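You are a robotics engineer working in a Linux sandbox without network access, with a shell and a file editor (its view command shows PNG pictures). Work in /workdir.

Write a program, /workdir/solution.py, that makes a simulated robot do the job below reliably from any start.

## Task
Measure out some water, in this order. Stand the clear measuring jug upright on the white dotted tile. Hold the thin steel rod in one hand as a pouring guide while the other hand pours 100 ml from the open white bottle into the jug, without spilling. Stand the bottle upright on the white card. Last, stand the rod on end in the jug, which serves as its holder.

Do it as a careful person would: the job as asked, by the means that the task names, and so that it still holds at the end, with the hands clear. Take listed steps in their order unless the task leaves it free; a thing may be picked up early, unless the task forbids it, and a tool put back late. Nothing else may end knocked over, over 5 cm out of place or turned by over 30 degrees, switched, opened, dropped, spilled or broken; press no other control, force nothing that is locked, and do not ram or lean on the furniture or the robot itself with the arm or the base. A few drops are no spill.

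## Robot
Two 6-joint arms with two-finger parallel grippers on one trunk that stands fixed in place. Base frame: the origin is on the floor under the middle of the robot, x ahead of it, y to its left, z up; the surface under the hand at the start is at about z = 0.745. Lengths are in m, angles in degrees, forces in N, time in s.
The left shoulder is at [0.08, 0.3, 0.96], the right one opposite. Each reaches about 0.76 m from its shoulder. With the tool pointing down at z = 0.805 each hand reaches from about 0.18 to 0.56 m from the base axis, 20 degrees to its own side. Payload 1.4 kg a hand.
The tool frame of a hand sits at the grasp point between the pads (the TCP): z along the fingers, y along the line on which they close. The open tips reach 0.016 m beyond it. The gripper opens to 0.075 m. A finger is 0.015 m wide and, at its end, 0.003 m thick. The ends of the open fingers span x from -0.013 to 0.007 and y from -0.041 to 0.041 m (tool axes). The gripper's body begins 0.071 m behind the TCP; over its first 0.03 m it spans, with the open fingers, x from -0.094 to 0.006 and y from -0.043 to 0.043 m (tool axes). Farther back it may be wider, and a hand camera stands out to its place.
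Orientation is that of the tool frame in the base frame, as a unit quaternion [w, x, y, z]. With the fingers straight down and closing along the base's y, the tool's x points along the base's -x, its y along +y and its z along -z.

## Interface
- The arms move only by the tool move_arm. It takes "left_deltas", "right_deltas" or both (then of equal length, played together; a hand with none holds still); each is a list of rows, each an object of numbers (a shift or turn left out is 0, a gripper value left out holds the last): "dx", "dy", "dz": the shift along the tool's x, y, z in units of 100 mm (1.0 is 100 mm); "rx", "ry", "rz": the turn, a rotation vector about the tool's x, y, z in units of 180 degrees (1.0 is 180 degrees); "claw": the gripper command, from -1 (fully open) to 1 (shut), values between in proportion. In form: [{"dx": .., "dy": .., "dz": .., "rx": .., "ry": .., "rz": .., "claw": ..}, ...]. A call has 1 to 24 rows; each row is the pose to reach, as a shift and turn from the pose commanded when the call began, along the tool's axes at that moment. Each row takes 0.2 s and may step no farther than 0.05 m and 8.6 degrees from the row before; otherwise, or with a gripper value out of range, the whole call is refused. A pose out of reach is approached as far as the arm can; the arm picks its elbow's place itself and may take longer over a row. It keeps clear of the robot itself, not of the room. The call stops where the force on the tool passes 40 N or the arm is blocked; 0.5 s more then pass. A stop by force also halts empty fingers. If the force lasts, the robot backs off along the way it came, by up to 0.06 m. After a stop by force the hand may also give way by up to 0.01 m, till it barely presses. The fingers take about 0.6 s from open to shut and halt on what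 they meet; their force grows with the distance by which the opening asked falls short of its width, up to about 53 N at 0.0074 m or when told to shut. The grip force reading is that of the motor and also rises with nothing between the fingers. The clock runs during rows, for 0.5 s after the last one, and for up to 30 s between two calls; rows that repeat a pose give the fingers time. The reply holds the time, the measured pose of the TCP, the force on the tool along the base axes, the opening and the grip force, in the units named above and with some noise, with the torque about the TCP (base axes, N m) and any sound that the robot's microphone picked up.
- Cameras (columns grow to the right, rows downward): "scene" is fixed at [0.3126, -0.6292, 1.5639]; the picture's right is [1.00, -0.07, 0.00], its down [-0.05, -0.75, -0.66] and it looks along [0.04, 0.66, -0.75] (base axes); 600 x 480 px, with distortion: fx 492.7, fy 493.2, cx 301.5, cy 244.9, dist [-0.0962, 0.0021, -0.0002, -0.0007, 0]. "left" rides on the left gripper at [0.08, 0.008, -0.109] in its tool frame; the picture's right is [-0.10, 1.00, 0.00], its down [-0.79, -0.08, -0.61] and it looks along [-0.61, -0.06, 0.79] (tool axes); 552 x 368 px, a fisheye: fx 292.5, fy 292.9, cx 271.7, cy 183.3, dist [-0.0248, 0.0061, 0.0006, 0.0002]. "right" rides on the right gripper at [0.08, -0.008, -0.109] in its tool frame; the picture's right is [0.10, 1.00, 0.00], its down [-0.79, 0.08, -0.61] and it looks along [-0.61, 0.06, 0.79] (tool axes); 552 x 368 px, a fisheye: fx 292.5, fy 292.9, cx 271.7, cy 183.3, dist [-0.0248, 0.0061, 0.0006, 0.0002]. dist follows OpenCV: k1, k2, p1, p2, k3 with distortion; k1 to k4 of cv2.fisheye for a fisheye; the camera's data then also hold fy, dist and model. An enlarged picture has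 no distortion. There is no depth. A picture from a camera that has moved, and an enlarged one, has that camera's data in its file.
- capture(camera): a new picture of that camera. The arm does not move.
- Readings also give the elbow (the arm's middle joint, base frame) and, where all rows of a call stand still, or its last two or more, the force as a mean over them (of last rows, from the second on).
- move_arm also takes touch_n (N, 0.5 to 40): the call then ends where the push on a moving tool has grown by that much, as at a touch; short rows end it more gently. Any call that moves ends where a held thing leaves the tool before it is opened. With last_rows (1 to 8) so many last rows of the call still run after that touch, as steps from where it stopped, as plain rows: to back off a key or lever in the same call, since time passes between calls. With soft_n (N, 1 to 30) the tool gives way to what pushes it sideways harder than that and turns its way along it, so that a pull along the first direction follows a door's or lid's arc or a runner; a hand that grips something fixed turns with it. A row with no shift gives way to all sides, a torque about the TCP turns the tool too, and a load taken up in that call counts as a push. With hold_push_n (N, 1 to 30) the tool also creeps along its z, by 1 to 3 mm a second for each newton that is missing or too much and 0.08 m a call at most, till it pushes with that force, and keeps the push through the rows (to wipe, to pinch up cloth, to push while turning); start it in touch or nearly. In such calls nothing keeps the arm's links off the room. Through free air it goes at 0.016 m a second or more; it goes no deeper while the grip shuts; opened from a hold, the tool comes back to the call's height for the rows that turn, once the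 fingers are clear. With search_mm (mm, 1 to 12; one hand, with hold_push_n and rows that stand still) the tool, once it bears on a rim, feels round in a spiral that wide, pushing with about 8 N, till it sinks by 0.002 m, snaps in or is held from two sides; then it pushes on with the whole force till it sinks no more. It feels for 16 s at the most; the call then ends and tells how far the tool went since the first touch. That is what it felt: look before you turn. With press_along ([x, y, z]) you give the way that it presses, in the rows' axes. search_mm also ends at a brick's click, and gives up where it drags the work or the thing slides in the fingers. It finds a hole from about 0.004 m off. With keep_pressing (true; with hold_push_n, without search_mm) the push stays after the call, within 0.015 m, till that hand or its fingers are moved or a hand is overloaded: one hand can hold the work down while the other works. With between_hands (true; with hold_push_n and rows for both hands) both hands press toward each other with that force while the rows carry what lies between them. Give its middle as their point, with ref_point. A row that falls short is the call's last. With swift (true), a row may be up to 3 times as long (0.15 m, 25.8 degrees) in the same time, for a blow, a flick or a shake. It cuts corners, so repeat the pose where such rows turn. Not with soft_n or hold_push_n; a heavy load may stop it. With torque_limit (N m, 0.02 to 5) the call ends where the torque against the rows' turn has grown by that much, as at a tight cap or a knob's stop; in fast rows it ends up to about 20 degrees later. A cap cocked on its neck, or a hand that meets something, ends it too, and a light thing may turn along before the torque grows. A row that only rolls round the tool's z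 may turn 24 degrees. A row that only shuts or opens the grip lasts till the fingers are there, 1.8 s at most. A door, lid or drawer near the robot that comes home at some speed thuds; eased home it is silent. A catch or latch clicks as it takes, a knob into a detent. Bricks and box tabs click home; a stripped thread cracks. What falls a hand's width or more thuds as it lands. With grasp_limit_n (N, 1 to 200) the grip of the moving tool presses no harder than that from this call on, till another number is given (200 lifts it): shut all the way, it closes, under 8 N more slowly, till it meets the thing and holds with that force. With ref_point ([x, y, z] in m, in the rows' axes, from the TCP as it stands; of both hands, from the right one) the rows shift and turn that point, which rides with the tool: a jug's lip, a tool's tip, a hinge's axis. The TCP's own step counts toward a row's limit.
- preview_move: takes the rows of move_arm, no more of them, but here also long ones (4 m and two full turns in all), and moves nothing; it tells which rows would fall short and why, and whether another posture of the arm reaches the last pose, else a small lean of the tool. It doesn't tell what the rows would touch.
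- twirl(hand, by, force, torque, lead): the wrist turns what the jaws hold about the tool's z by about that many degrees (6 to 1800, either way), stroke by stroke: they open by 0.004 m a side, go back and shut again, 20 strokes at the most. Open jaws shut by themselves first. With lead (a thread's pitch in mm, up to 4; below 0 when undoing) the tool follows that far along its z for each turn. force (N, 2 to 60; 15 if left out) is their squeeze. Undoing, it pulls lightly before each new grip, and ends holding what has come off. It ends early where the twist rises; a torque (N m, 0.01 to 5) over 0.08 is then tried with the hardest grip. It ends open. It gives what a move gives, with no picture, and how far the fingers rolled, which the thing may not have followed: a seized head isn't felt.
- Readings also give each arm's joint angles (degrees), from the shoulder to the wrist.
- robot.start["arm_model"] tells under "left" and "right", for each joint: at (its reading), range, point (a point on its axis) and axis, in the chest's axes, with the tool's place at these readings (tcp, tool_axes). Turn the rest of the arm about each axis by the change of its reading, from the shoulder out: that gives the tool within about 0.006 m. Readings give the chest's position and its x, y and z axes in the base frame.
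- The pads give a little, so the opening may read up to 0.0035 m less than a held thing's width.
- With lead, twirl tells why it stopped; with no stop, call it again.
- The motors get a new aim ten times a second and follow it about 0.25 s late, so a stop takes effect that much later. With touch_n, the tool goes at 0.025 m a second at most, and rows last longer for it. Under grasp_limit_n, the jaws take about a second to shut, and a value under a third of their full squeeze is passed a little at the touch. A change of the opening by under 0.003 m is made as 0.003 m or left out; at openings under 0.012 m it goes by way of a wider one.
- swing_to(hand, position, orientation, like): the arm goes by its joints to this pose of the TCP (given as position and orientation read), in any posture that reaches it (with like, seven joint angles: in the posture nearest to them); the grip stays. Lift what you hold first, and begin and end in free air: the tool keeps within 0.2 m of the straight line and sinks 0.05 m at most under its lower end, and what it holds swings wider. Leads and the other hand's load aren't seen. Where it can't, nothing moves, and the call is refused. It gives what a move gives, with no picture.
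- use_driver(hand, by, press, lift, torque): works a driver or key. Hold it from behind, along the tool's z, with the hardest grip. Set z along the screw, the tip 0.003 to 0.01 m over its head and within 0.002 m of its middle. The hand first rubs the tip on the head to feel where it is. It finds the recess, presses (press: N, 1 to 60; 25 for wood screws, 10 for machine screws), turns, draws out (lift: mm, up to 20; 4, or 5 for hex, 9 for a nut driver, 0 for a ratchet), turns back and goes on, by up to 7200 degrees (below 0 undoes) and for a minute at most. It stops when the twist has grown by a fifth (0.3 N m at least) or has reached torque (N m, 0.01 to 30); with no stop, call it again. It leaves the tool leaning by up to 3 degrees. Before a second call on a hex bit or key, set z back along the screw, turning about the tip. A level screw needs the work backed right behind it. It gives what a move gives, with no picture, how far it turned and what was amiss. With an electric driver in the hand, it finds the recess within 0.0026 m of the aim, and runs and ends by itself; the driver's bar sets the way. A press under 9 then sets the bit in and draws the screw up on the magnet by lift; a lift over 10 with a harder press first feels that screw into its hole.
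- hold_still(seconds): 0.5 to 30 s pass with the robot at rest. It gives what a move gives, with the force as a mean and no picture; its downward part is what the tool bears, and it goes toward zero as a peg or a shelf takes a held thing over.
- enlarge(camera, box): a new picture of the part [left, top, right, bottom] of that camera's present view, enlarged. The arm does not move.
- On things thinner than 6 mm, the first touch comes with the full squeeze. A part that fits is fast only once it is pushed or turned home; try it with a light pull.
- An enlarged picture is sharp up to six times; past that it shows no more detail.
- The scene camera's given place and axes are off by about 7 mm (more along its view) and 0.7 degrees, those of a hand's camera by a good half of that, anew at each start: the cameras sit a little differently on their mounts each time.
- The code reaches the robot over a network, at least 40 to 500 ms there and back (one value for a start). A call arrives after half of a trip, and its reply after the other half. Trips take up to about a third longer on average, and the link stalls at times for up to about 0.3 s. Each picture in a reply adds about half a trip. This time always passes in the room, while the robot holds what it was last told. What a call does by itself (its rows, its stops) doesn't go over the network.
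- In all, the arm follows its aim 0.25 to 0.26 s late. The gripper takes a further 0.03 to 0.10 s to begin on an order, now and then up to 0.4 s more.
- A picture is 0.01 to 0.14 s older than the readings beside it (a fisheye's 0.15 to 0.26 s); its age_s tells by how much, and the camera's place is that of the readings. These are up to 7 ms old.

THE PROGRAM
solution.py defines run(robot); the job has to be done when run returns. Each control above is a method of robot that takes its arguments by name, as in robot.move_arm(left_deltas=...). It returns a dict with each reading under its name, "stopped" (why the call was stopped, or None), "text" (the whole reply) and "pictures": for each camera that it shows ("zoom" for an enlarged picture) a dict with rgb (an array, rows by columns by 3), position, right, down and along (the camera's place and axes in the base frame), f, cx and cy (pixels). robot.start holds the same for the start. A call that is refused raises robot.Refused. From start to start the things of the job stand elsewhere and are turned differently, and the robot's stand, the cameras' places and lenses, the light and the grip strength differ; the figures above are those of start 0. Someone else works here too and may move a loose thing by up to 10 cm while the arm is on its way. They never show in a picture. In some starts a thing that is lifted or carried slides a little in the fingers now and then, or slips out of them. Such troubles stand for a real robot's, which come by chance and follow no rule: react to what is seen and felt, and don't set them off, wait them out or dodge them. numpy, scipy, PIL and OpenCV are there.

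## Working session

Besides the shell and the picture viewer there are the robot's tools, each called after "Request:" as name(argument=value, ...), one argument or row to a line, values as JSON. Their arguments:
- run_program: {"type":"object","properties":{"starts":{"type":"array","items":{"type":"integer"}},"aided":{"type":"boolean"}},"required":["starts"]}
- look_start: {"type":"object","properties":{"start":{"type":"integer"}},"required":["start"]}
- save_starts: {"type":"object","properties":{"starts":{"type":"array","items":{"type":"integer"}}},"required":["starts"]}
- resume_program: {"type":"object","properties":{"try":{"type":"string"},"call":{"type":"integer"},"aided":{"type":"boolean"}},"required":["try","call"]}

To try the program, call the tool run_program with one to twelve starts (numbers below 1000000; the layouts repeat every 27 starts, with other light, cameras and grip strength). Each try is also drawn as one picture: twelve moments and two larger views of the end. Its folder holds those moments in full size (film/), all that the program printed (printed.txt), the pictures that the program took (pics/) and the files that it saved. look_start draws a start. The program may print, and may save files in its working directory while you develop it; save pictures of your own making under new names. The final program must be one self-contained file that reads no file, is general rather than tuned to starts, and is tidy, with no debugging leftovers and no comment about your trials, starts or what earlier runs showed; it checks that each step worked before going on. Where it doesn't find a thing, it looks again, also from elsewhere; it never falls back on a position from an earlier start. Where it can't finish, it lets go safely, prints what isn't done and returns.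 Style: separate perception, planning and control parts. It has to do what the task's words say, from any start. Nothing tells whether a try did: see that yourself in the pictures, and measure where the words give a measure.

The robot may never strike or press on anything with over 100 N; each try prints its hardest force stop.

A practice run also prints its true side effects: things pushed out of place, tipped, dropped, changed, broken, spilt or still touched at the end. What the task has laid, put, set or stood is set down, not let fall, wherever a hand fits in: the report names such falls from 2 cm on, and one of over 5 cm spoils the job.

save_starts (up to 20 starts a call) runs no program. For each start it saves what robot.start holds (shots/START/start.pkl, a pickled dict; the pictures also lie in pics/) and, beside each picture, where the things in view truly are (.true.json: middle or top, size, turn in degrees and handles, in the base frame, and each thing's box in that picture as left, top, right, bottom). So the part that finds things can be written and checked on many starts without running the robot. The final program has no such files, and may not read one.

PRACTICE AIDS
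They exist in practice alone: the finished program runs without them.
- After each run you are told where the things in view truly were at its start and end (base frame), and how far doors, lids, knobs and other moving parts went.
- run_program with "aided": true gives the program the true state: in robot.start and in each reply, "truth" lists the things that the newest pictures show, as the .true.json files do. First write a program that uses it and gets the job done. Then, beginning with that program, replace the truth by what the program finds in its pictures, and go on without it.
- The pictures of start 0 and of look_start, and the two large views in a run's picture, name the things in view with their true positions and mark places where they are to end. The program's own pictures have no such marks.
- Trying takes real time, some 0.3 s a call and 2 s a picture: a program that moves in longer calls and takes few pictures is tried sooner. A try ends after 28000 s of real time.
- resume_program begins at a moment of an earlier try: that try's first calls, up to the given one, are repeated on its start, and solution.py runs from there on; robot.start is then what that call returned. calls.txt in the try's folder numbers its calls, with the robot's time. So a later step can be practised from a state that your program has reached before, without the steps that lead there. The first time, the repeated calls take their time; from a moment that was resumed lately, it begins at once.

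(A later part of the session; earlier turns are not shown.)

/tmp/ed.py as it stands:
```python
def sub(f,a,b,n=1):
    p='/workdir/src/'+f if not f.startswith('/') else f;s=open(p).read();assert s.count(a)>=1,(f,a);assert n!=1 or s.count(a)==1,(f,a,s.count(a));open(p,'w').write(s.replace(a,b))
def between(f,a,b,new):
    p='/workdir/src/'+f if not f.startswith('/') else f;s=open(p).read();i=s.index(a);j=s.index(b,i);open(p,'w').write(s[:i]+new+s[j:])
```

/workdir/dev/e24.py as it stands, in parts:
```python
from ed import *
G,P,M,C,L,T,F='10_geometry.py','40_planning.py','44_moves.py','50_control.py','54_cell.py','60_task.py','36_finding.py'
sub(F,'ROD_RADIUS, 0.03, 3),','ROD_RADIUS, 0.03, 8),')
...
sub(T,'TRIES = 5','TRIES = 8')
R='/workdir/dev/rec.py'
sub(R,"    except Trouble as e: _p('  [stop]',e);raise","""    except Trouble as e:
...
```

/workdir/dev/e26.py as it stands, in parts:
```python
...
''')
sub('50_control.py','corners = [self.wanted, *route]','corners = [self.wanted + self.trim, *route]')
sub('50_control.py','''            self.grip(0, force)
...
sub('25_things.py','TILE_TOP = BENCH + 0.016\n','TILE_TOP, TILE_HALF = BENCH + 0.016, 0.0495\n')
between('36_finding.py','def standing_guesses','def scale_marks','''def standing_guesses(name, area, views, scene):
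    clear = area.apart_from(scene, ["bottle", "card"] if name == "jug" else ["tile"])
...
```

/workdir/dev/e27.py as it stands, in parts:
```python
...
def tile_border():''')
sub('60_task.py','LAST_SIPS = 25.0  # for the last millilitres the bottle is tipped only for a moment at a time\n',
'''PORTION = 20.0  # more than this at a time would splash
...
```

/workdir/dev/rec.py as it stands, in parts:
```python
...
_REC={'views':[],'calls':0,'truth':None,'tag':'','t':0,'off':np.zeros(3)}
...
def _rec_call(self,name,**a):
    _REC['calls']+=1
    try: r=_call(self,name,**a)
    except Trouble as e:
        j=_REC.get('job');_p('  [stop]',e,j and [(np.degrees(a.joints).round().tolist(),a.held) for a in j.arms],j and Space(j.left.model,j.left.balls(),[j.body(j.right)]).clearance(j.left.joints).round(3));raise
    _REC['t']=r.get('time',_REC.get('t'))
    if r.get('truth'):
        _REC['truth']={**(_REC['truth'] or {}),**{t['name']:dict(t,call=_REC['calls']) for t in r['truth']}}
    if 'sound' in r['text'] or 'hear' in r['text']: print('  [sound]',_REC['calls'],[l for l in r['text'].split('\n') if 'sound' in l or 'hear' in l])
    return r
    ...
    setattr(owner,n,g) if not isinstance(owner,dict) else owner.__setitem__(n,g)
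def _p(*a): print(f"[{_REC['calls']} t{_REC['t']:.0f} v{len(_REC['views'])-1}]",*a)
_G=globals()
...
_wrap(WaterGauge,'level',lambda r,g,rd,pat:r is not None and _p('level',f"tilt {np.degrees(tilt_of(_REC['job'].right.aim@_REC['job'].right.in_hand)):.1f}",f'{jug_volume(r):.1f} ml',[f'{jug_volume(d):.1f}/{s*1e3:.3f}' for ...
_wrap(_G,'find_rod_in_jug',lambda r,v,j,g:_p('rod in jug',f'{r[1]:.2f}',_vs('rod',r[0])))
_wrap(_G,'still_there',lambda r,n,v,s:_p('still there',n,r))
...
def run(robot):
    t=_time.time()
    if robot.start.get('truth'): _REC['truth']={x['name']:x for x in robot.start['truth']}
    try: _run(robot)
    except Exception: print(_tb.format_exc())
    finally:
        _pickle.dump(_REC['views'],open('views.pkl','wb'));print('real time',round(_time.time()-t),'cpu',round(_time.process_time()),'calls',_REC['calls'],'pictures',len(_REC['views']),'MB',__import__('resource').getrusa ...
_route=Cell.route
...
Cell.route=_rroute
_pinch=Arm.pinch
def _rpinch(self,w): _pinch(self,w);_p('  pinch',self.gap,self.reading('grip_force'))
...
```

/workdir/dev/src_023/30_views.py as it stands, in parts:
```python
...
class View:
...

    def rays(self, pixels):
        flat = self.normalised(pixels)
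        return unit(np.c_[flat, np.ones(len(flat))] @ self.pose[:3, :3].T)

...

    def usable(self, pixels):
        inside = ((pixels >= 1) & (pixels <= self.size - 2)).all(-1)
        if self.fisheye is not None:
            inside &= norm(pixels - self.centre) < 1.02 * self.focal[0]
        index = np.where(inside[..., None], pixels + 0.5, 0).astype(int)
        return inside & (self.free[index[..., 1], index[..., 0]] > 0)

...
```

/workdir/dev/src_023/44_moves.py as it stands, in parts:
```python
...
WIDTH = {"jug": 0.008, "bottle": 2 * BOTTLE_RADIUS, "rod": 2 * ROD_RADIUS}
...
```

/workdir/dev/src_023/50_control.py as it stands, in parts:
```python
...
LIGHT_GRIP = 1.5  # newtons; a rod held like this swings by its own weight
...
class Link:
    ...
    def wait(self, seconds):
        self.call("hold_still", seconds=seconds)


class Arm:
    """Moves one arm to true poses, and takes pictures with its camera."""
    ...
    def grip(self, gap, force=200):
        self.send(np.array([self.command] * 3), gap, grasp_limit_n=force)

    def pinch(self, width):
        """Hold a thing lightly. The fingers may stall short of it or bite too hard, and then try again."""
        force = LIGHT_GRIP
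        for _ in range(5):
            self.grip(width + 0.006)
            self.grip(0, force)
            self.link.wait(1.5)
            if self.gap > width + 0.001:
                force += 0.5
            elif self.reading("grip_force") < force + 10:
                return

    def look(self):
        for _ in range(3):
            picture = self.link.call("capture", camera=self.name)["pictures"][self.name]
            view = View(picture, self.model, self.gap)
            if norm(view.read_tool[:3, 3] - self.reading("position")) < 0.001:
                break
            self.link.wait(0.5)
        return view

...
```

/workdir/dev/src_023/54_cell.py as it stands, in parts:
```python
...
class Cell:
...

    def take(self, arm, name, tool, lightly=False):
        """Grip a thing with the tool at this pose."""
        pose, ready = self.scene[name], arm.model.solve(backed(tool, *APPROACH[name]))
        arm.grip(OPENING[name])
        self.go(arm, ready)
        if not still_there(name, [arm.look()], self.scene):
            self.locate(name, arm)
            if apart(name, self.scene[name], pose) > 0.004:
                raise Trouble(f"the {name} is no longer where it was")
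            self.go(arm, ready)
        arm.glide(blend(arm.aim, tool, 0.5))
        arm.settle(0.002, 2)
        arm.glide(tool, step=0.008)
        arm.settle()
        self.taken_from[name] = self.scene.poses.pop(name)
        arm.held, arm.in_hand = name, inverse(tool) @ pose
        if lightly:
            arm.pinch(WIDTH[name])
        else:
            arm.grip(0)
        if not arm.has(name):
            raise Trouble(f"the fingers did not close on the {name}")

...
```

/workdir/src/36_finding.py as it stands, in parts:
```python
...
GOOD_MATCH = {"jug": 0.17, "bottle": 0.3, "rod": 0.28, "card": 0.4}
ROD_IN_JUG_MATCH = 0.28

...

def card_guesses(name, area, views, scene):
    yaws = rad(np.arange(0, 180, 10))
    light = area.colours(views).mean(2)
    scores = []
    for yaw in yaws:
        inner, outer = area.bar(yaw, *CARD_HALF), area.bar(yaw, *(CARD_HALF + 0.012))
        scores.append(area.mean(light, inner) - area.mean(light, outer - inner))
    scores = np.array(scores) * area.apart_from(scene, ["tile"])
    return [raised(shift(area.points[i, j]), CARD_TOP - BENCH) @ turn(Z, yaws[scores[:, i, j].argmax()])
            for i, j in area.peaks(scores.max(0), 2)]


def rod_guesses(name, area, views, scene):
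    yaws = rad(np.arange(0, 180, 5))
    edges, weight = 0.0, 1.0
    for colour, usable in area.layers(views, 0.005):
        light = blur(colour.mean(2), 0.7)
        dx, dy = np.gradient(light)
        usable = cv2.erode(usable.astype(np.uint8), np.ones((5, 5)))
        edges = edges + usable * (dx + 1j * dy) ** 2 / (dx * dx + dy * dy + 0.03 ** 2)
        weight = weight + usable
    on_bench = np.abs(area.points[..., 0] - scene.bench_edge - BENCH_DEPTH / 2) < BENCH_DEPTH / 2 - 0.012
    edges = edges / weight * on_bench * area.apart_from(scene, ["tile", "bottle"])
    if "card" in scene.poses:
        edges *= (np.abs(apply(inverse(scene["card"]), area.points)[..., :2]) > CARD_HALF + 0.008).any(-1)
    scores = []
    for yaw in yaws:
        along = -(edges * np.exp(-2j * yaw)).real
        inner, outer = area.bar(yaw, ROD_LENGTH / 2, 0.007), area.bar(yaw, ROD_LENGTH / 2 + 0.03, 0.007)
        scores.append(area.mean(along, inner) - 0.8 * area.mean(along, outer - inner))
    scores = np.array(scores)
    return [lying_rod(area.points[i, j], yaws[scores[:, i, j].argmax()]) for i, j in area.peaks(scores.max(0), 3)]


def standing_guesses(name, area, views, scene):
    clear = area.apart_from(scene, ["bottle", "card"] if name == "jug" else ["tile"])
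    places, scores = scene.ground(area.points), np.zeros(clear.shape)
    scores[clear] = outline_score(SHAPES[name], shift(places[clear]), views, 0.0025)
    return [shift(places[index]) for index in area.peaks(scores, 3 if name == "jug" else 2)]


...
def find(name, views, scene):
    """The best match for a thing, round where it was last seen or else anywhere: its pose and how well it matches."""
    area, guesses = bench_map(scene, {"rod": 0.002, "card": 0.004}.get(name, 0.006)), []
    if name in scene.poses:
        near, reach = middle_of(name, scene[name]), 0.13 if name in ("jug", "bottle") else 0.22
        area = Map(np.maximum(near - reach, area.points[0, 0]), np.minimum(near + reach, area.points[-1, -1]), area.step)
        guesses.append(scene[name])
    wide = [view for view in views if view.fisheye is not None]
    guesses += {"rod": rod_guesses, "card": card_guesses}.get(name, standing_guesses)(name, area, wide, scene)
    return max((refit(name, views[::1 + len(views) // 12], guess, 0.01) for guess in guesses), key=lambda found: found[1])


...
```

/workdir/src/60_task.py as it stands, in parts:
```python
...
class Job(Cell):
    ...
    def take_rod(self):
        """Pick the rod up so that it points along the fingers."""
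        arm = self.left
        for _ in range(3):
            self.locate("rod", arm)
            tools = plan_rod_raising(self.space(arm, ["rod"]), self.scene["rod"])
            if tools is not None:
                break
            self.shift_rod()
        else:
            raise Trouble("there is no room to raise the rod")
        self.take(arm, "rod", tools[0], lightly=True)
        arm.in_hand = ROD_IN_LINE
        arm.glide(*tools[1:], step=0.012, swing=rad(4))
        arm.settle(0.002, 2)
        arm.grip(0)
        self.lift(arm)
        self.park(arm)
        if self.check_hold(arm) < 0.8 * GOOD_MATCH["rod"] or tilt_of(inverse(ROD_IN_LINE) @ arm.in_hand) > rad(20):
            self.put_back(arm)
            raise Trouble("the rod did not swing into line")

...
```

```bash
cd /workdir/dev && python3 - <<'E'
from ed import *
sub('36_finding.py','ROD_IN_JUG_MATCH = 0.28','ROD_IN_JUG_MATCH = 0.175')
between('50_control.py','    def pinch(self, width):','    def look(self):','')
sub('54_cell.py','def take(self, arm, name, tool, lightly=False):','def take(self, arm, name, tool):')
sub('54_cell.py','''        if lightly:
            arm.pinch(WIDTH[name])
        else:
            arm.grip(0)
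''','''        arm.grip(0)
''')
sub('60_task.py','''        self.take(arm, "rod", tools[0], lightly=True)
''','''        self.take(arm, "rod", tools[0])
        arm.grip(0, LIGHT_GRIP)
        self.link.wait(1)
''')
R='/workdir/dev/rec.py'
between(R,'_pinch=Arm.pinch','_agrip=','')
sub(R,"lambda r,v,j,g:_p('rod in jug'","lambda r,v,j:_p('rod in jug'")
sub(R,'''def _p(*a): print(f"[{_REC['calls']} t{_REC['t']:.0f} v{len(_REC['views'])-1}]",*a)''','''_LOG=[];_print=print
def _p(*a): _LOG.append(' '.join(map(str,(f"[{_REC['calls']} t{_REC['t']:.0f} v{len(_REC['views'])-1}]",*a))))
def print(*a): _print(*a);_p(*a)''')
sub(R,"        _pickle.dump(_REC['views'],open('views.pkl','wb'));","        open('log.txt','w').write('\\n'.join(_LOG)+'\\n');_pickle.dump(_REC['views'],open('views.pkl','wb'));")
sub(R,"print('  [sound]',","_p('  [sound]',")
E
cat > unused.py <<'E'
import ast,glob,re,collections
src=''.join(open(f).read() for f in sorted(glob.glob('/workdir/src/[0-6]*.py')));T=ast.parse(src)
used=collections.Counter();defs=[]
for n in ast.walk(T):
    if isinstance(n,ast.Name) and isinstance(n.ctx,ast.Load): used[n.id]+=1
    if isinstance(n,ast.Attribute) and isinstance(n.ctx,ast.Load): used[n.attr]+=1
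    if isinstance(n,(ast.FunctionDef,ast.ClassDef)): defs.append(n.name)
    if isinstance(n,ast.Name) and isinstance(n.ctx,ast.Store): defs.append(n.id)
    if isinstance(n,ast.Attribute) and isinstance(n.ctx,ast.Store): defs.append(n.attr)
    if isinstance(n,ast.alias): defs.append(n.asname or n.name)
print('unused',sorted({d for d in defs if not used[d]}))
for f in ast.walk(T):
    if isinstance(f,ast.FunctionDef):
        L={n.id for n in ast.walk(f) if isinstance(n,ast.Name) and isinstance(n.ctx,ast.Load)}
        S={n.id for n in ast.walk(f) if isinstance(n,ast.Name) and isinstance(n.ctx,ast.Store)}|{a.arg for a in f.args.args}
        if S-L-{'_','self'}: print(f.name,S-L-{'_','self'})
L=src.split('\n');print('lines',len(L),'longest',max(map(len,L)),'over 120:',sum(len(l)>120 for l in L))
E
python3 unused.py; cd ..; cat src/10_geometry.py src/20_model.py src/32_tile.py
```

```text
unused ['_', '__getitem__', 'on_level', 'run']
card_guesses {'name'}
rod_guesses {'name'}
lines 2370 longest 136 over 120: 34
# ======================================================================================
# Geometry
# ======================================================================================

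UP = np.array([0.0, 0.0, 1.0])
X, Y, Z = 0, 1, 2


def norm(v):
    return np.linalg.norm(v, axis=-1)


def unit(v):
    v = np.asarray(v, float)
    return v / np.maximum(norm(v), 1e-12)[..., None]


def wrap(angle):
    return (angle + math.pi) % (2 * math.pi) - math.pi


def heading(angle):
    """Level unit vector(s) at this angle from the x axis."""
    return np.stack([np.cos(angle), np.sin(angle), np.zeros_like(angle, float)], -1)


def shift(v):
    v = np.asarray(v, float)
    out = np.broadcast_to(np.eye(4), v.shape[:-1] + (4, 4)).copy()
    out[..., :3, 3] = v
    return out


def turn(axis, angle):
    """Rotation(s) about a coordinate axis."""
    out = np.broadcast_to(np.eye(4), np.shape(angle) + (4, 4)).copy()
    j, k = (axis + 1) % 3, (axis + 2) % 3
    out[..., j, j] = out[..., k, k] = np.cos(angle)
    out[..., k, j] = np.sin(angle)
    out[..., j, k] = -np.sin(angle)
    return out


def twist(rotation_vector, translation=(0.0, 0.0, 0.0)):
    out = shift(translation)
    out[..., :3, :3] = Rotation.from_rotvec(np.array(rotation_vector, float)).as_matrix()
    return out


def rotation_vector(pose):
    return Rotation.from_matrix(pose[..., :3, :3]).as_rotvec()


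def yaw_of(pose):
    return math.atan2(pose[1, 0], pose[0, 0])


def tilt_of(pose):
    """Angle of the pose's z axis from the vertical."""
    return np.arccos(np.clip(pose[..., 2, 2], -1, 1))


def raised(pose, height):
    return shift(height * UP) @ pose


def backed(pose, distance, height=0.0):
    return raised(pose @ shift(-distance * UP), height)


def inverse(pose):
    return np.linalg.inv(pose)


def apply(pose, points):
    return np.asarray(points, float) @ pose[:3, :3].T + pose[:3, 3]


def difference(a, b):
    """Turn and shift that take pose b to pose a, along the base axes."""
    return rotation_vector(a @ inverse(b)), a[..., :3, 3] - b[..., :3, 3]


def blend(a, b, share):
    (spin, way), share = difference(b, a), np.asarray(share)[..., None]
    out = twist(spin * share, 0 * way * share) @ a
    out[..., :3, 3] = a[..., :3, 3] + way * share
    return out


def line(a, b, step=0.01, swing=rad(3)):
    """Poses along the straight way from a to b, without a itself."""
    spin, way = difference(b, a)
    count = max(1, math.ceil(max(norm(way) / step, norm(spin) / swing)))
    return blend(a, b, np.arange(1, count + 1) / count)


def polyline(poses, step=0.01, swing=rad(3)):
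    return np.concatenate([line(a, b, step, swing) for a, b in zip(poses, poses[1:])])


def grid(*axes):
    """All combinations of the given values, one flat array for each axis."""
    return [a.ravel() for a in np.meshgrid(*axes, indexing="ij")]


def ring(centre, radius, count=24):
    return np.asarray(centre, float) + radius * heading(np.arange(count) * 2 * math.pi / count)


def sheet(pose, reach, step):
    """Square array of points in the xy plane of this pose."""
    ticks = np.arange(-round(reach / step), round(reach / step) + 1) * step
    x, y = np.meshgrid(ticks, ticks)
    return apply(pose, np.stack([x, y, 0 * x], -1))


# ======================================================================================
# Arm model
# ======================================================================================

SIDES = {"left": 1, "right": -1}
FULL_GAP = 0.075
# Joints: base yaw, shoulder, elbow, wrist pitch, wrist yaw, roll.
JOINT_PLACES = np.array([[0, 0, 0], [0.02, 0, 0], [0, 0, 0.264], [0.245, 0, 0.06], [0.074, 0, 0], [0, 0, 0]])
JOINT_AXES = (Z, Y, Y, Y, Z, X)
JOINT_ZEROS = np.array([0, 0, math.pi / 2, 0, 0, 0])
# The limits keep away from the stretched elbow and from the wrist's singular posture.
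JOINT_LOW = rad([-140, -84, 34, -85, -77, -116])
JOINT_HIGH = rad([140, 114, 171, 85, 77, 116])
FLANGE_TO_TOOL = turn(Y, math.pi / 2) @ shift([0.044, 0, 0.1663])
LINK_MASSES = ((1, (0, 0, 0.13), 1.4), (2, (0.12, 0, 0.055), 1.0), (3, (0.06, 0, 0.05), 0.45),
               (4, (0, 0, 0), 0.4), (5, (-0.044, 0, -0.1), 0.7))
JOINT_FLEX = rad([0, 0.036, 0, 0.39, 0, 0])  # per N m
JOINT_PLAY = rad([0, 0.21, 0.2, 0.12, 0.17, 0])
# Expected size of the errors: base turn and shift, joint zeros, camera turn and shift.
ERROR_SIZES = np.r_[rad([0.3, 1, 0.6]), 0.014, 0.004, 0.004, rad([0.1, 0.6, 0.8, 3, 2, 3]),
                    rad([0.3, 0.3, 0.3]), 0.003, 0.003, 0.005]


def tool_pose(position, azimuth, pitch, roll=0.0):
    """Tool that points towards the azimuth, pitched down; at roll 0 its camera is on the lower side."""
    return shift(position) @ turn(Z, azimuth) @ turn(Y, pitch) @ turn(X, roll) @ turn(Y, math.pi / 2)


def link_frames(base, joints):
    """Frames of the six links, the last being the tool: (..., 6, 4, 4)."""
    joints = np.asarray(joints) - JOINT_ZEROS
    frames, frame = [], base
    for i in range(6):
        frame = frame @ shift(JOINT_PLACES[i]) @ turn(JOINT_AXES[i], joints[..., i])
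        frames.append(frame)
    frames[-1] = frames[-1] @ FLANGE_TO_TOOL
    return np.stack(frames, -3)


def solve_joints(base, tool):
    """Closed-form inverse kinematics with the elbow up; NaN where the arm is too short."""
    flange = inverse(base) @ tool @ inverse(FLANGE_TO_TOOL)
    yaw = np.arctan2(flange[..., 1, 3], flange[..., 0, 3])
    flange = turn(Z, -yaw) @ flange
    pitch = np.arctan2(-flange[..., 2, 0], flange[..., 0, 0])
    wrist_yaw = np.arcsin(np.clip(flange[..., 1, 0], -1, 1))
    rest = turn(Z, -wrist_yaw) @ turn(Y, -pitch) @ flange
    roll = np.arctan2(rest[..., 2, 1], rest[..., 1, 1])
    out = flange[..., 0, 3] - JOINT_PLACES[1, 0] - JOINT_PLACES[4, 0] * np.cos(pitch)
    high = flange[..., 2, 3] + JOINT_PLACES[4, 0] * np.sin(pitch)
    upper, fore = norm(JOINT_PLACES[2]), norm(JOINT_PLACES[3])
    cosine = (out ** 2 + high ** 2 - upper ** 2 - fore ** 2) / (2 * upper * fore)
    bend = np.arccos(np.where(np.abs(cosine) <= 1, cosine, np.nan))
    shoulder = np.arctan2(out, high) - np.arctan2(fore * np.sin(bend), upper + fore * np.cos(bend))
    elbow = bend + math.atan2(JOINT_PLACES[3, 2], JOINT_PLACES[3, 0])
    return np.stack([yaw, shoulder, elbow, wrap(pitch - shoulder - elbow + math.pi / 2), wrist_yaw, roll], -1)


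class ArmModel:
    """Relates what an arm reads to where it truly is."""

    def __init__(self, name, camera_mount):
        self.name = name
        self.read_base = shift([0.06, 0.3 * SIDES[name], 0.96])
        self.read_mount = camera_mount
        self.set_errors(np.zeros(len(ERROR_SIZES)))

    def set_errors(self, errors):
        self.errors = errors
        self.base = self.read_base @ twist(errors[0:3], errors[3:6])
        self.zeros = errors[6:12]
        self.mount = self.read_mount @ twist(errors[12:15], errors[15:18])

    def sag(self, joints):
        frames = link_frames(self.read_base, joints)
        torque = np.zeros(np.shape(joints))
        for link, centre, mass in LINK_MASSES:
            place = frames[..., link, :3, :3] @ np.array(centre, float) + frames[..., link, :3, 3]
            for i in range(1, min(link, 4) + 1):
                moment = np.cross(place - frames[..., i, :3, 3], -9.81 * mass * UP)
                torque[..., i] += (moment * frames[..., i, :3, JOINT_AXES[i]]).sum(-1)
        return JOINT_FLEX * torque + JOINT_PLAY * np.tanh(torque / 0.08)

    def true_joints(self, read_tool):
        joints = solve_joints(self.read_base, read_tool)
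        return joints + self.zeros + self.sag(joints)

    def read_tool(self, joints):
        joints = joints - self.zeros
        return link_frames(self.read_base, joints - self.sag(joints))[..., 5, :, :]

    def frames(self, joints):
        return link_frames(self.base, joints)

    def tool(self, joints):
        return self.frames(joints)[..., 5, :, :]

    def solve(self, tool):
        return solve_joints(self.base, tool)

    def slack(self, joints):
        """Angle left to the nearest joint limit; negative if out of reach."""
        joints = joints - self.zeros
        return np.nan_to_num(np.minimum(joints - JOINT_LOW, JOINT_HIGH - joints).min(-1), nan=-1.0)


def calibrate(models, sightings):
    """Fit the arms' errors to sightings of the tile's dots, each a view and the pose found in it.

    Returns the pose of the dots, up to a half turn, and each sighting's misfit.
    """
    first = sightings[0][1]
    joints, in_camera = [], []
    for view, pose in sightings:
        read = solve_joints(view.model.read_base, view.read_tool)
        joints.append(read + view.model.sag(read))
        in_camera.append(inverse(view.pose) @ pose @ turn(Z, 0.0 if pose[:3, 0] @ first[:3, 0] > 0 else math.pi))
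    joints, in_camera = np.array(joints), np.array(in_camera)

    def dots_pose(values):
        return shift([values[-3], values[-2], TILE_TOP]) @ turn(Z, values[-1])

    def misfits(values):
        rows = np.zeros((len(sightings), 6))
        for model, errors in zip(models, values[:-3].reshape(len(models), -1)):
            model.set_errors(errors * ERROR_SIZES)
            own = np.array([view.model is model for view, _ in sightings])
            spin, way = difference(model.tool(joints[own] + model.zeros) @ model.mount @ in_camera[own], dots_pose(values))
            rows[own] = np.c_[spin / rad(0.13), way / 0.0007]
        return rows

    guess = np.r_[np.zeros(len(ERROR_SIZES) * len(models)), first[:2, 3], yaw_of(first)]
    values = least_squares(lambda v: np.r_[misfits(v).ravel(), v[:-3]], guess, x_scale="jac").x
    return dots_pose(values), np.sqrt((misfits(values) ** 2).mean(1))


# ======================================================================================
# Perception: the tile
# ======================================================================================

DOT_PITCH, DOT_RADIUS = 0.012, 0.0023
TILE_DOTS = np.array([[(i - 3) * DOT_PITCH, (j - 2.5) * DOT_PITCH, 0] for i in range(7) for j in range(6)])
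TILE_MIDDLE = np.array([0, -0.0085, 0])  # from the middle of the dots, towards the lettering


def dark_spots(view, near, reach=0.12, step=0.0005):
    """Places, level with the tile's top, of spots that look like its dots."""
    points = sheet(shift([near[0], near[1], TILE_TOP]), reach, step)
    pixels = view.project(points)
    light = blur(np.log(sample(grey(view), pixels) + 10), 0.7 * DOT_RADIUS / step)
    xx, yy, xy = (cv2.Sobel(light, cv2.CV_32F, *order, scale=0.25) for order in ((2, 0), (0, 2), (1, 1)))
    strength = ((xx + yy) / 2 - np.hypot((xx - yy) / 2, xy)) * (DOT_RADIUS / step) ** 2
    peaks = (strength == cv2.dilate(strength, np.ones((13, 13)))) & (strength > 0.03) & view.usable(pixels)
    return points[peaks][np.argsort(-strength[peaks])[:150]]


def dot_lattice(spots):
    """Places of all of TILE_DOTS, up to a half turn, if enough of the spots lie in that pattern."""
    places = spots[:, :2]
    apart = norm(places[:, None] - places)
    for seed in np.argsort(np.abs(np.sort(apart, 1)[:, 1:5] - DOT_PITCH).sum(1))[:15]:
        steps = places[np.argsort(apart[seed])[1:5]] - places[seed]
        areas = steps[0, 0] * steps[:, 1] - steps[0, 1] * steps[:, 0]
        if not 0.6 < areas.max() / DOT_PITCH ** 2 < 1.6:
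            continue
        cells = (places - places[seed]) @ np.linalg.inv(np.array([steps[0], steps[areas.argmax()]]))
        for reach, slack in ((1, 0.25), (2, 0.25), (3, 0.15), (6, 0.12), (6, 0.1)):
            whole = np.round(cells)
            fits = (np.abs(cells - whole).max(1) < slack) & (np.abs(whole).max(1) <= reach)
            mapping = cv2.findHomography(places[fits], whole[fits])[0] if fits.sum() >= 6 else None
            if mapping is None:
                break
            cells = cv2.perspectiveTransform(places[None], mapping)[0]
        else:
            pattern = TILE_DOTS[:, :2] / DOT_PITCH + [3, 2.5]
            trials = np.array([turned + [i, j] for turned in (pattern, pattern[:, ::-1] * [-1, 1])
                               for i in range(-6, 7) for j in range(-6, 7)])
            counts = (norm(trials[:, :, None] - whole[fits]) < 0.1).any(2).sum(1)
            second, best = np.argsort(counts)[-2:]
            if counts[best] >= max(30, counts[second] + 3):
                found = cv2.perspectiveTransform(trials[best][None], np.linalg.inv(mapping))[0]
                return np.c_[found, spots[0, 2] + 0 * found[:, 0]]
    return None


def dot_offsets(image, pixels_of):
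    """How far each dot lies from where it is expected, and how dark it is against the tile.

    pixels_of gives the pixels at which points in the frame of the dots are expected.
    """
    window = sheet(np.eye(4), 0.0048, 0.0003).reshape(-1, 3)
    window = window[norm(window) < 0.0048]
    rim = norm(window) > 0.0038
    plane = np.c_[window[:, :2], np.ones(len(window))]
    light = sample(image, pixels_of(TILE_DOTS[:, None] + window))
    dark = 1 - light / np.maximum(light[:, rim] @ np.linalg.pinv(plane[rim]).T @ plane.T, 1)
    depth = np.percentile(dark, 93, axis=1, keepdims=True)
    weight = np.clip(dark / np.maximum(depth, 1e-3), 0.25, 0.75) - 0.25 + 1e-9
    offsets = weight @ window / weight.sum(1, keepdims=True)
    inside = norm(window - offsets[:, None]) < DOT_RADIUS
    is_round = np.abs(2 * weight - inside).sum(1) < 0.5 * inside.sum(1)
    return offsets, np.where(is_round, depth[:, 0], 0)


def pose_from_dots(view, dots, pixels):
    flat = view.normalised(pixels)
    _, spin, way = cv2.solvePnP(dots, flat, np.eye(3), None, flags=cv2.SOLVEPNP_IPPE)
    spin, way = cv2.solvePnPRefineLM(dots, flat, np.eye(3), None, spin, way)
    return view.pose @ twist(spin.ravel(), way.ravel())


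def find_dots(view, near):
    """Pose of the tile's dots, up to a half turn, or None."""
    spots = dark_spots(view, near)
    dots = dot_lattice(spots) if len(spots) >= 30 else None
    if dots is None:
        return None
    pose, image = pose_from_dots(view, TILE_DOTS, view.project(dots)), grey(view)
    for slack in (0.001, 0.0004, 0.00025):
        offsets, depth = dot_offsets(image, lambda points: view.project(apply(pose, points)))
        pixels = view.project(apply(pose, TILE_DOTS + offsets))
        good = (depth > 0.05) & (norm(offsets) < slack) & view.usable(pixels)
        if good.sum() < 28:
            return None
        pose = pose_from_dots(view, TILE_DOTS[good], pixels[good])
    return pose


def lettering_evidence(view, dots):
    """Positive if the tile reaches farther beyond its dots on the side of TILE_MIDDLE than on the other."""
    strips = np.array([[(x, y, 0) for x in np.linspace(-0.04, 0.04, 17)] for y in (-0.055, 0.055)])
    light = np.median(sample(grey(view), view.project(apply(dots, strips))), 1)
    return math.log((light[0] + 1) / (light[1] + 1))


def tile_from_dots(dots, views, before=None):
    """Pose of the tile's top, given that of its dots up to a half turn, and perhaps where it was before."""
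    dots = shift([*dots[:2, 3], TILE_TOP]) @ turn(Z, yaw_of(dots))
    evidence = sum(np.clip(lettering_evidence(view, dots), -0.5, 0.5) for view in views)
    if before is not None and norm(apply(before, -TILE_MIDDLE) - dots[:3, 3]) < 0.006:
        evidence += 2 * before[:3, 0] @ dots[:3, 0]
    return dots @ turn(Z, 0.0 if evidence > 0 else math.pi) @ shift(TILE_MIDDLE)
```

```bash
cd /workdir/dev && python3 - <<'E'
from ed import *
between('30_views.py','    def rays(self, pixels):','    def usable(','')
sub('36_finding.py','def card_guesses(name, area, views, scene):','def card_guesses(area, views, scene):')
sub('36_finding.py','def rod_guesses(name, area, views, scene):','def rod_guesses(area, views, scene):')
sub('36_finding.py','''    guesses += {"rod": rod_guesses, "card": card_guesses}.get(name, standing_guesses)(name, area, wide, scene)
''','''    if name in ("jug", "bottle"):
        guesses += standing_guesses(name, area, wide, scene)
    else:
        guesses += (rod_guesses if name == "rod" else card_guesses)(area, wide, scene)
''')
E
python3 unused.py; cd ..; ./mk.sh
```

```text
unused ['_', '__getitem__', 'run']
lines 2365 longest 136 over 120: 34
```

Request:
run_program(
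  starts=[108,109,111,112,114,116,119,123,131,132,133,134],
  aided=true,
)

```text
start 108: the program ran to its end; ended at 813 s after 460 calls; force stops 0; side effects: none; picture: runs/025_start108/film.png
truly, at the start (base frame, m): measuring jug middle [0.571, -0.065, 0.817], turned -155.0 degrees; calibration tile middle [0.317, -0.067, 0.753], turned 104.0 degrees; extension bar middle [0.356, 0.167, 0.754], turned 127.0 degrees; water bottle middle [0.391, -0.187, 0.839], turned 163.0 degrees; index card middle [0.517, -0.262, 0.746], turned -20.0 degrees; bottle cap middle [0.58, 0.27, 0.753], turned 0.0 degrees
truly, at the end (base frame, m): measuring jug middle [0.306, -0.062, 0.833], turned 146.0 degrees; calibration tile middle [0.317, -0.067, 0.753], turned 104.0 degrees; extension bar middle [0.301, -0.043, 0.84], turned 120.0 degrees; water bottle middle [0.52, -0.259, 0.841], turned -162.0 degrees; index card middle [0.519, -0.26, 0.746], turned -20.0 degrees; bottle cap middle [0.58, 0.27, 0.753], turned 0.0 degrees
truly, parts that move: left wall cupboard door turns from 0 (shut) to 108 (open) degrees: 0 at the start, 0 to 0 on the way, 0 at the end; right wall cupboard door turns from 0 (shut) to 108 (open) degrees: 0 at the start, 0 to 0 on the way, 0 at the end
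The jug holds about 101 ml.
real time 2125 cpu 96 calls 460 pictures 168 MB 457

start 109: the program ran to its end; ended at 834 s after 503 calls; force stops 0; side effects: none; picture: runs/025_start109/film.png
truly, at the start (base frame, m): measuring jug middle [0.572, 0.129, 0.817], turned 175.0 degrees; calibration tile middle [0.337, -0.001, 0.753], turned -1.0 degrees; extension bar middle [0.362, 0.138, 0.754], turned -64.0 degrees; water bottle middle [0.406, -0.137, 0.839], turned 104.0 degrees; index card middle [0.587, -0.107, 0.746], turned -23.0 degrees; bottle cap middle [0.63, 0.32, 0.753], turned 0.0 degrees
truly, at the end (base frame, m): measuring jug middle [0.331, 0.007, 0.833], turned 115.0 degrees; calibration tile middle [0.337, -0.001, 0.753], turned -1.0 degrees; extension bar middle [0.344, 0.023, 0.84], turned 82.0 degrees; water bottle middle [0.588, -0.11, 0.841], turned 149.0 degrees; index card middle [0.588, -0.104, 0.746], turned -23.0 degrees; bottle cap middle [0.63, 0.32, 0.753], turned 0.0 degrees
The jug holds about 98 ml.
real time 2195 cpu 94 calls 503 pictures 178 MB 467

start 111: the program ran to its end; ended at 812 s after 491 calls; force stops 0; side effects: none; picture: runs/025_start111/film.png
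truly, at the start (base frame, m): measuring jug middle [0.463, 0.044, 0.817], turned 127.0 degrees; calibration tile middle [0.258, -0.081, 0.753], turned 99.0 degrees; extension bar middle [0.26, 0.28, 0.754], turned 164.0 degrees; water bottle middle [0.389, -0.218, 0.839], turned 91.0 degrees; index card middle [0.533, -0.201, 0.746], turned -76.0 degrees; bottle cap middle [0.53, 0.32, 0.753], turned 0.0 degrees
truly, at the end (base frame, m): measuring jug middle [0.267, -0.07, 0.833], turned 58.0 degrees; calibration tile middle [0.258, -0.081, 0.753], turned 99.0 degrees; extension bar middle [0.225, -0.076, 0.84], turned 165.0 degrees; water bottle middle [0.536, -0.204, 0.841], turned 117.0 degrees; index card middle [0.534, -0.2, 0.746], turned -77.0 degrees; bottle cap middle [0.53, 0.32, 0.753], turned 0.0 degrees
truly, parts that move: right wall cupboard door turns from 0 (shut) to 108 (open) degrees: 0 at the start, 0 to 0 on the way, 0 at the end; left wall cupboard door turns from 0 (shut) to 108 (open) degrees: 0 at the start, 0 to 0 on the way, 0 at the end
The jug holds about 102 ml.
real time 2272 cpu 96 calls 491 pictures 180 MB 472

start 112: the program ran to its end; ended at 840 s after 509 calls; force stops 0; side effects: none; picture: runs/025_start112/film.png
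truly, at the start (base frame, m): measuring jug middle [0.48, -0.065, 0.817], turned -108.0 degrees; calibration tile middle [0.293, -0.015, 0.753], turned 148.0 degrees; extension bar middle [0.386, 0.193, 0.754], turned -70.0 degrees; water bottle middle [0.278, -0.231, 0.839], turned -140.0 degrees; index card middle [0.573, -0.24, 0.746], turned -7.0 degrees; bottle cap middle [0.58, 0.27, 0.753], turned 0.0 degrees
truly, at the end (base frame, m): measuring jug middle [0.281, -0.009, 0.833], turned 150.0 degrees; calibration tile middle [0.293, -0.015, 0.753], turned 148.0 degrees; extension bar middle [0.266, -0.025, 0.839], turned -165.0 degrees; water bottle middle [0.565, -0.234, 0.841], turned -171.0 degrees; index card middle [0.567, -0.233, 0.746], turned -4.0 degrees; bottle cap middle [0.58, 0.27, 0.753], turned 0.0 degrees
truly, parts that move: left wall cupboard door turns from 0 (shut) to 108 (open) degrees: 0 at the start, 0 to 0 on the way, 0 at the end; right wall cupboard door turns from 0 (shut) to 108 (open) degrees: 0 at the start, 0 to 0 on the way, 0 at the end
Trouble in pouring the water along the rod: move_arm: stopped in row 5 (left hand): the held thing left the tool; the commanded pose is now the measured one.
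The jug holds about 101 ml.
real time 2057 cpu 99 calls 508 pictures 178 MB 479

start 114: the program ran to its end; ended at 981 s after 518 calls; force stops 0; side effects: none; picture: runs/025_start114/film.png
truly, at the start (base frame, m): measuring jug middle [0.55, 0.135, 0.817], turned -111.0 degrees; calibration tile middle [0.452, -0.06, 0.753], turned 7.0 degrees; extension bar middle [0.41, 0.32, 0.754], turned 113.0 degrees; water bottle middle [0.436, -0.221, 0.839], turned 175.0 degrees; index card middle [0.642, -0.145, 0.746], turned 33.0 degrees; bottle cap middle [0.63, 0.32, 0.753], turned 0.0 degrees
truly, at the end (base frame, m): measuring jug middle [0.441, -0.063, 0.833], turned -180.0 degrees; calibration tile middle [0.452, -0.06, 0.753], turned 7.0 degrees; extension bar middle [0.424, -0.052, 0.84], turned 159.0 degrees; water bottle middle [0.642, -0.152, 0.841], turned -144.0 degrees; index card middle [0.644, -0.143, 0.746], turned 33.0 degrees; bottle cap middle [0.63, 0.32, 0.753], turned 0.0 degrees
truly, parts that move: right wall cupboard door turns from 0 (shut) to 108 (open) degrees: 0 at the start, 0 to 0 on the way, 0 at the end
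Trouble in standing the rod in the jug: the rod has slid in the fingers.
The jug holds about 99 ml.
real time 2223 cpu 98 calls 518 pictures 187 MB 482

start 116: the program ran to its end; ended at 804 s after 470 calls; force stops 0; side effects: none; picture: runs/025_start116/film.png
truly, at the start (base frame, m): measuring jug middle [0.68, 0.06, 0.817], turned 169.0 degrees; calibration tile middle [0.472, -0.094, 0.753], turned -154.0 degrees; extension bar middle [0.469, 0.243, 0.754], turned 145.0 degrees; water bottle middle [0.511, -0.276, 0.839], turned -1.0 degrees; index card middle [0.755, -0.203, 0.746], turned 10.0 degrees; bottle cap middle [0.73, 0.27, 0.753], turned 0.0 degrees
truly, at the end (base frame, m): measuring jug middle [0.458, -0.092, 0.833], turned 167.0 degrees; calibration tile middle [0.472, -0.094, 0.753], turned -154.0 degrees; extension bar middle [0.448, -0.087, 0.839], turned 158.0 degrees; water bottle middle [0.754, -0.203, 0.841], turned 28.0 degrees; index card middle [0.757, -0.202, 0.746], turned 10.0 degrees
The jug holds about 98 ml.
real time 2066 cpu 79 calls 470 pictures 165 MB 474

start 119: the program ran to its end; ended at 801 s after 461 calls; force stops 0; side effects: none; picture: runs/025_start119/film.png
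truly, at the start (base frame, m): measuring jug middle [0.667, 0.204, 0.817], turned -177.0 degrees; calibration tile middle [0.421, -0.087, 0.753], turned 154.0 degrees; extension bar middle [0.385, 0.166, 0.754], turned -114.0 degrees; water bottle middle [0.377, -0.24, 0.839], turned -69.0 degrees; index card middle [0.609, -0.232, 0.746], turned -99.0 degrees; bottle cap middle [0.68, 0.32, 0.753], turned 0.0 degrees
truly, at the end (base frame, m): measuring jug middle [0.404, -0.083, 0.833], turned 165.0 degrees; calibration tile middle [0.421, -0.087, 0.753], turned 154.0 degrees; extension bar middle [0.387, -0.094, 0.84], turned -175.0 degrees; water bottle middle [0.612, -0.234, 0.841], turned -32.0 degrees; index card middle [0.61, -0.23, 0.746], turned -99.0 degrees
truly, parts that move: right wall cupboard door turns from 0 (shut) to 108 (open) degrees: 0 at the start, 0 to 0 on the way, 0 at the end
The jug holds about 102 ml.
real time 2199 cpu 94 calls 461 pictures 164 MB 500

start 123: the program ran to its end; ended at 939 s after 552 calls; force stops 0; side effects: none; picture: runs/025_start123/film.png
truly, at the start (base frame, m): measuring jug middle [0.494, 0.113, 0.817], turned -108.0 degrees; calibration tile middle [0.335, 0.032, 0.753], turned -83.0 degrees; extension bar middle [0.223, 0.123, 0.754], turned -96.0 degrees; water bottle middle [0.327, -0.122, 0.839], turned 164.0 degrees; index card middle [0.512, -0.147, 0.746], turned -151.0 degrees; bottle cap middle [0.53, 0.37, 0.753], turned 0.0 degrees
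truly, at the end (base frame, m): measuring jug middle [0.325, 0.03, 0.833], turned 172.0 degrees; calibration tile middle [0.335, 0.032, 0.753], turned -83.0 degrees; extension bar middle [0.312, 0.044, 0.84], turned 147.0 degrees; water bottle middle [0.512, -0.156, 0.841], turned 160.0 degrees; index card middle [0.514, -0.145, 0.746], turned -151.0 degrees; bottle cap middle [0.53, 0.37, 0.753], turned 0.0 degrees
truly, parts that move: right wall cupboard door turns from 0 (shut) to 108 (open) degrees: 0 at the start, 0 to 0 on the way, 0 at the end
Trouble in pouring the water along the rod: the right arm finds no way.
The jug holds about 98 ml.
real time 2342 cpu 118 calls 552 pictures 199 MB 479

start 131: the program ran to its end; ended at 1085 s after 553 calls; force stops 0; side effects: none; picture: runs/025_start131/film.png
truly, at the start (base frame, m): measuring jug middle [0.572, 0.152, 0.817], turned 56.0 degrees; calibration tile middle [0.313, -0.031, 0.753], turned -26.0 degrees; extension bar middle [0.4, 0.129, 0.754], turned 101.0 degrees; water bottle middle [0.473, -0.157, 0.839], turned -72.0 degrees; index card middle [0.608, -0.14, 0.746], turned 82.0 degrees; bottle cap middle [0.58, 0.32, 0.753], turned 0.0 degrees
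truly, at the end (base frame, m): measuring jug middle [0.328, -0.044, 0.833], turned -35.0 degrees; calibration tile middle [0.313, -0.031, 0.753], turned -26.0 degrees; extension bar middle [0.316, -0.004, 0.84], turned 89.0 degrees; water bottle middle [0.611, -0.139, 0.841], turned -23.0 degrees; index card middle [0.61, -0.138, 0.746], turned 82.0 degrees; bottle cap middle [0.58, 0.32, 0.753], turned 0.0 degrees
truly, parts that move: right wall cupboard door turns from 0 (shut) to 108 (open) degrees: 0 at the start, 0 to 0 on the way, 0 at the end
Trouble in pouring the water along the rod: there is no way to pour.
Trouble in pouring the water along the rod: there is no way to pour.
The jug holds about 98 ml.
real time 2453 cpu 131 calls 553 pictures 192 MB 451

start 132: the program ran to its end; ended at 1033 s after 579 calls; force stops 0; side effects: none; picture: runs/025_start132/film.png
truly, at the start (base frame, m): measuring jug middle [0.589, 0.099, 0.817], turned 24.0 degrees; calibration tile middle [0.411, 0.034, 0.753], turned -73.0 degrees; extension bar middle [0.505, 0.294, 0.754], turned -35.0 degrees; water bottle middle [0.371, -0.109, 0.839], turned 139.0 degrees; index card middle [0.62, -0.084, 0.746], turned -137.0 degrees; bottle cap middle [0.63, 0.32, 0.753], turned 0.0 degrees
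truly, at the end (base frame, m): measuring jug middle [0.427, 0.039, 0.833], turned 24.0 degrees; calibration tile middle [0.411, 0.034, 0.753], turned -73.0 degrees; extension bar middle [0.382, 0.045, 0.839], turned 156.0 degrees; water bottle middle [0.617, -0.085, 0.841], turned 151.0 degrees; index card middle [0.621, -0.081, 0.746], turned -136.0 degrees; bottle cap middle [0.63, 0.32, 0.753], turned 0.0 degrees
truly, parts that move: right wall cupboard door turns from 0 (shut) to 108 (open) degrees: 0 at the start, 0 to 0 on the way, 0 at the end
Trouble in pouring the water along the rod: too few of the tile's dots show through the jug.
Trouble in pouring the water along the rod: too few of the tile's dots show through the jug.
Trouble in pouring the water along the rod: too few of the tile's dots show through the jug.
Trouble in pouring the water along the rod: too few of the tile's dots show through the jug.
The jug holds about 101 ml.
real time 2485 cpu 112 calls 579 pictures 189 MB 447

start 133: the program ran to its end; ended at 1080 s after 626 calls; force stops 0; side effects: none; picture: runs/025_start133/film.png
truly, at the start (base frame, m): measuring jug middle [0.514, 0.095, 0.817], turned -132.0 degrees; calibration tile middle [0.321, 0.029, 0.753], turned 76.0 degrees; extension bar middle [0.264, 0.239, 0.754], turned -81.0 degrees; water bottle middle [0.298, -0.169, 0.839], turned -95.0 degrees; index card middle [0.476, -0.127, 0.746], turned 34.0 degrees; bottle cap middle [0.53, 0.32, 0.753], turned 0.0 degrees
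truly, at the end (base frame, m): measuring jug middle [0.311, 0.028, 0.833], turned 168.0 degrees; calibration tile middle [0.321, 0.029, 0.753], turned 76.0 degrees; extension bar middle [0.298, 0.014, 0.84], turned -167.0 degrees; water bottle middle [0.478, -0.13, 0.841], turned -87.0 degrees; index card middle [0.478, -0.125, 0.746], turned 34.0 degrees; bottle cap middle [0.53, 0.32, 0.753], turned 0.0 degrees
truly, parts that move: right wall cupboard door turns from 0 (shut) to 108 (open) degrees: 0 at the start, 0 to 0 on the way, 0 at the end; left wall cupboard door turns from 0 (shut) to 108 (open) degrees: 0 at the start, 0 to 0 on the way, 0 at the end
The jug holds about 100 ml.
real time 2727 cpu 111 calls 626 pictures 239 MB 475

start 134: the program did not end by itself; ended at 124 s after 88 calls; force stops 0; side effects: none; picture: runs/025_start134/film.png
truly, at the start (base frame, m): measuring jug middle [0.611, 0.078, 0.817], turned -175.0 degrees; calibration tile middle [0.393, -0.113, 0.753], turned -154.0 degrees; extension bar middle [0.422, 0.032, 0.754], turned -179.0 degrees; water bottle middle [0.397, -0.243, 0.839], turned 30.0 degrees; index card middle [0.601, -0.214, 0.746], turned -97.0 degrees; bottle cap middle [0.63, 0.27, 0.753], turned 0.0 degrees
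truly, at the end (base frame, m): measuring jug middle [0.611, 0.078, 0.817], turned -175.0 degrees; calibration tile middle [0.393, -0.113, 0.753], turned -154.0 degrees; extension bar middle [0.422, 0.032, 0.754], turned -179.0 degrees; water bottle middle [0.397, -0.243, 0.839], turned 30.0 degrees; index card middle [0.601, -0.214, 0.746], turned -97.0 degrees; bottle cap middle [0.63, 0.27, 0.753], turned 0.0 degrees
```

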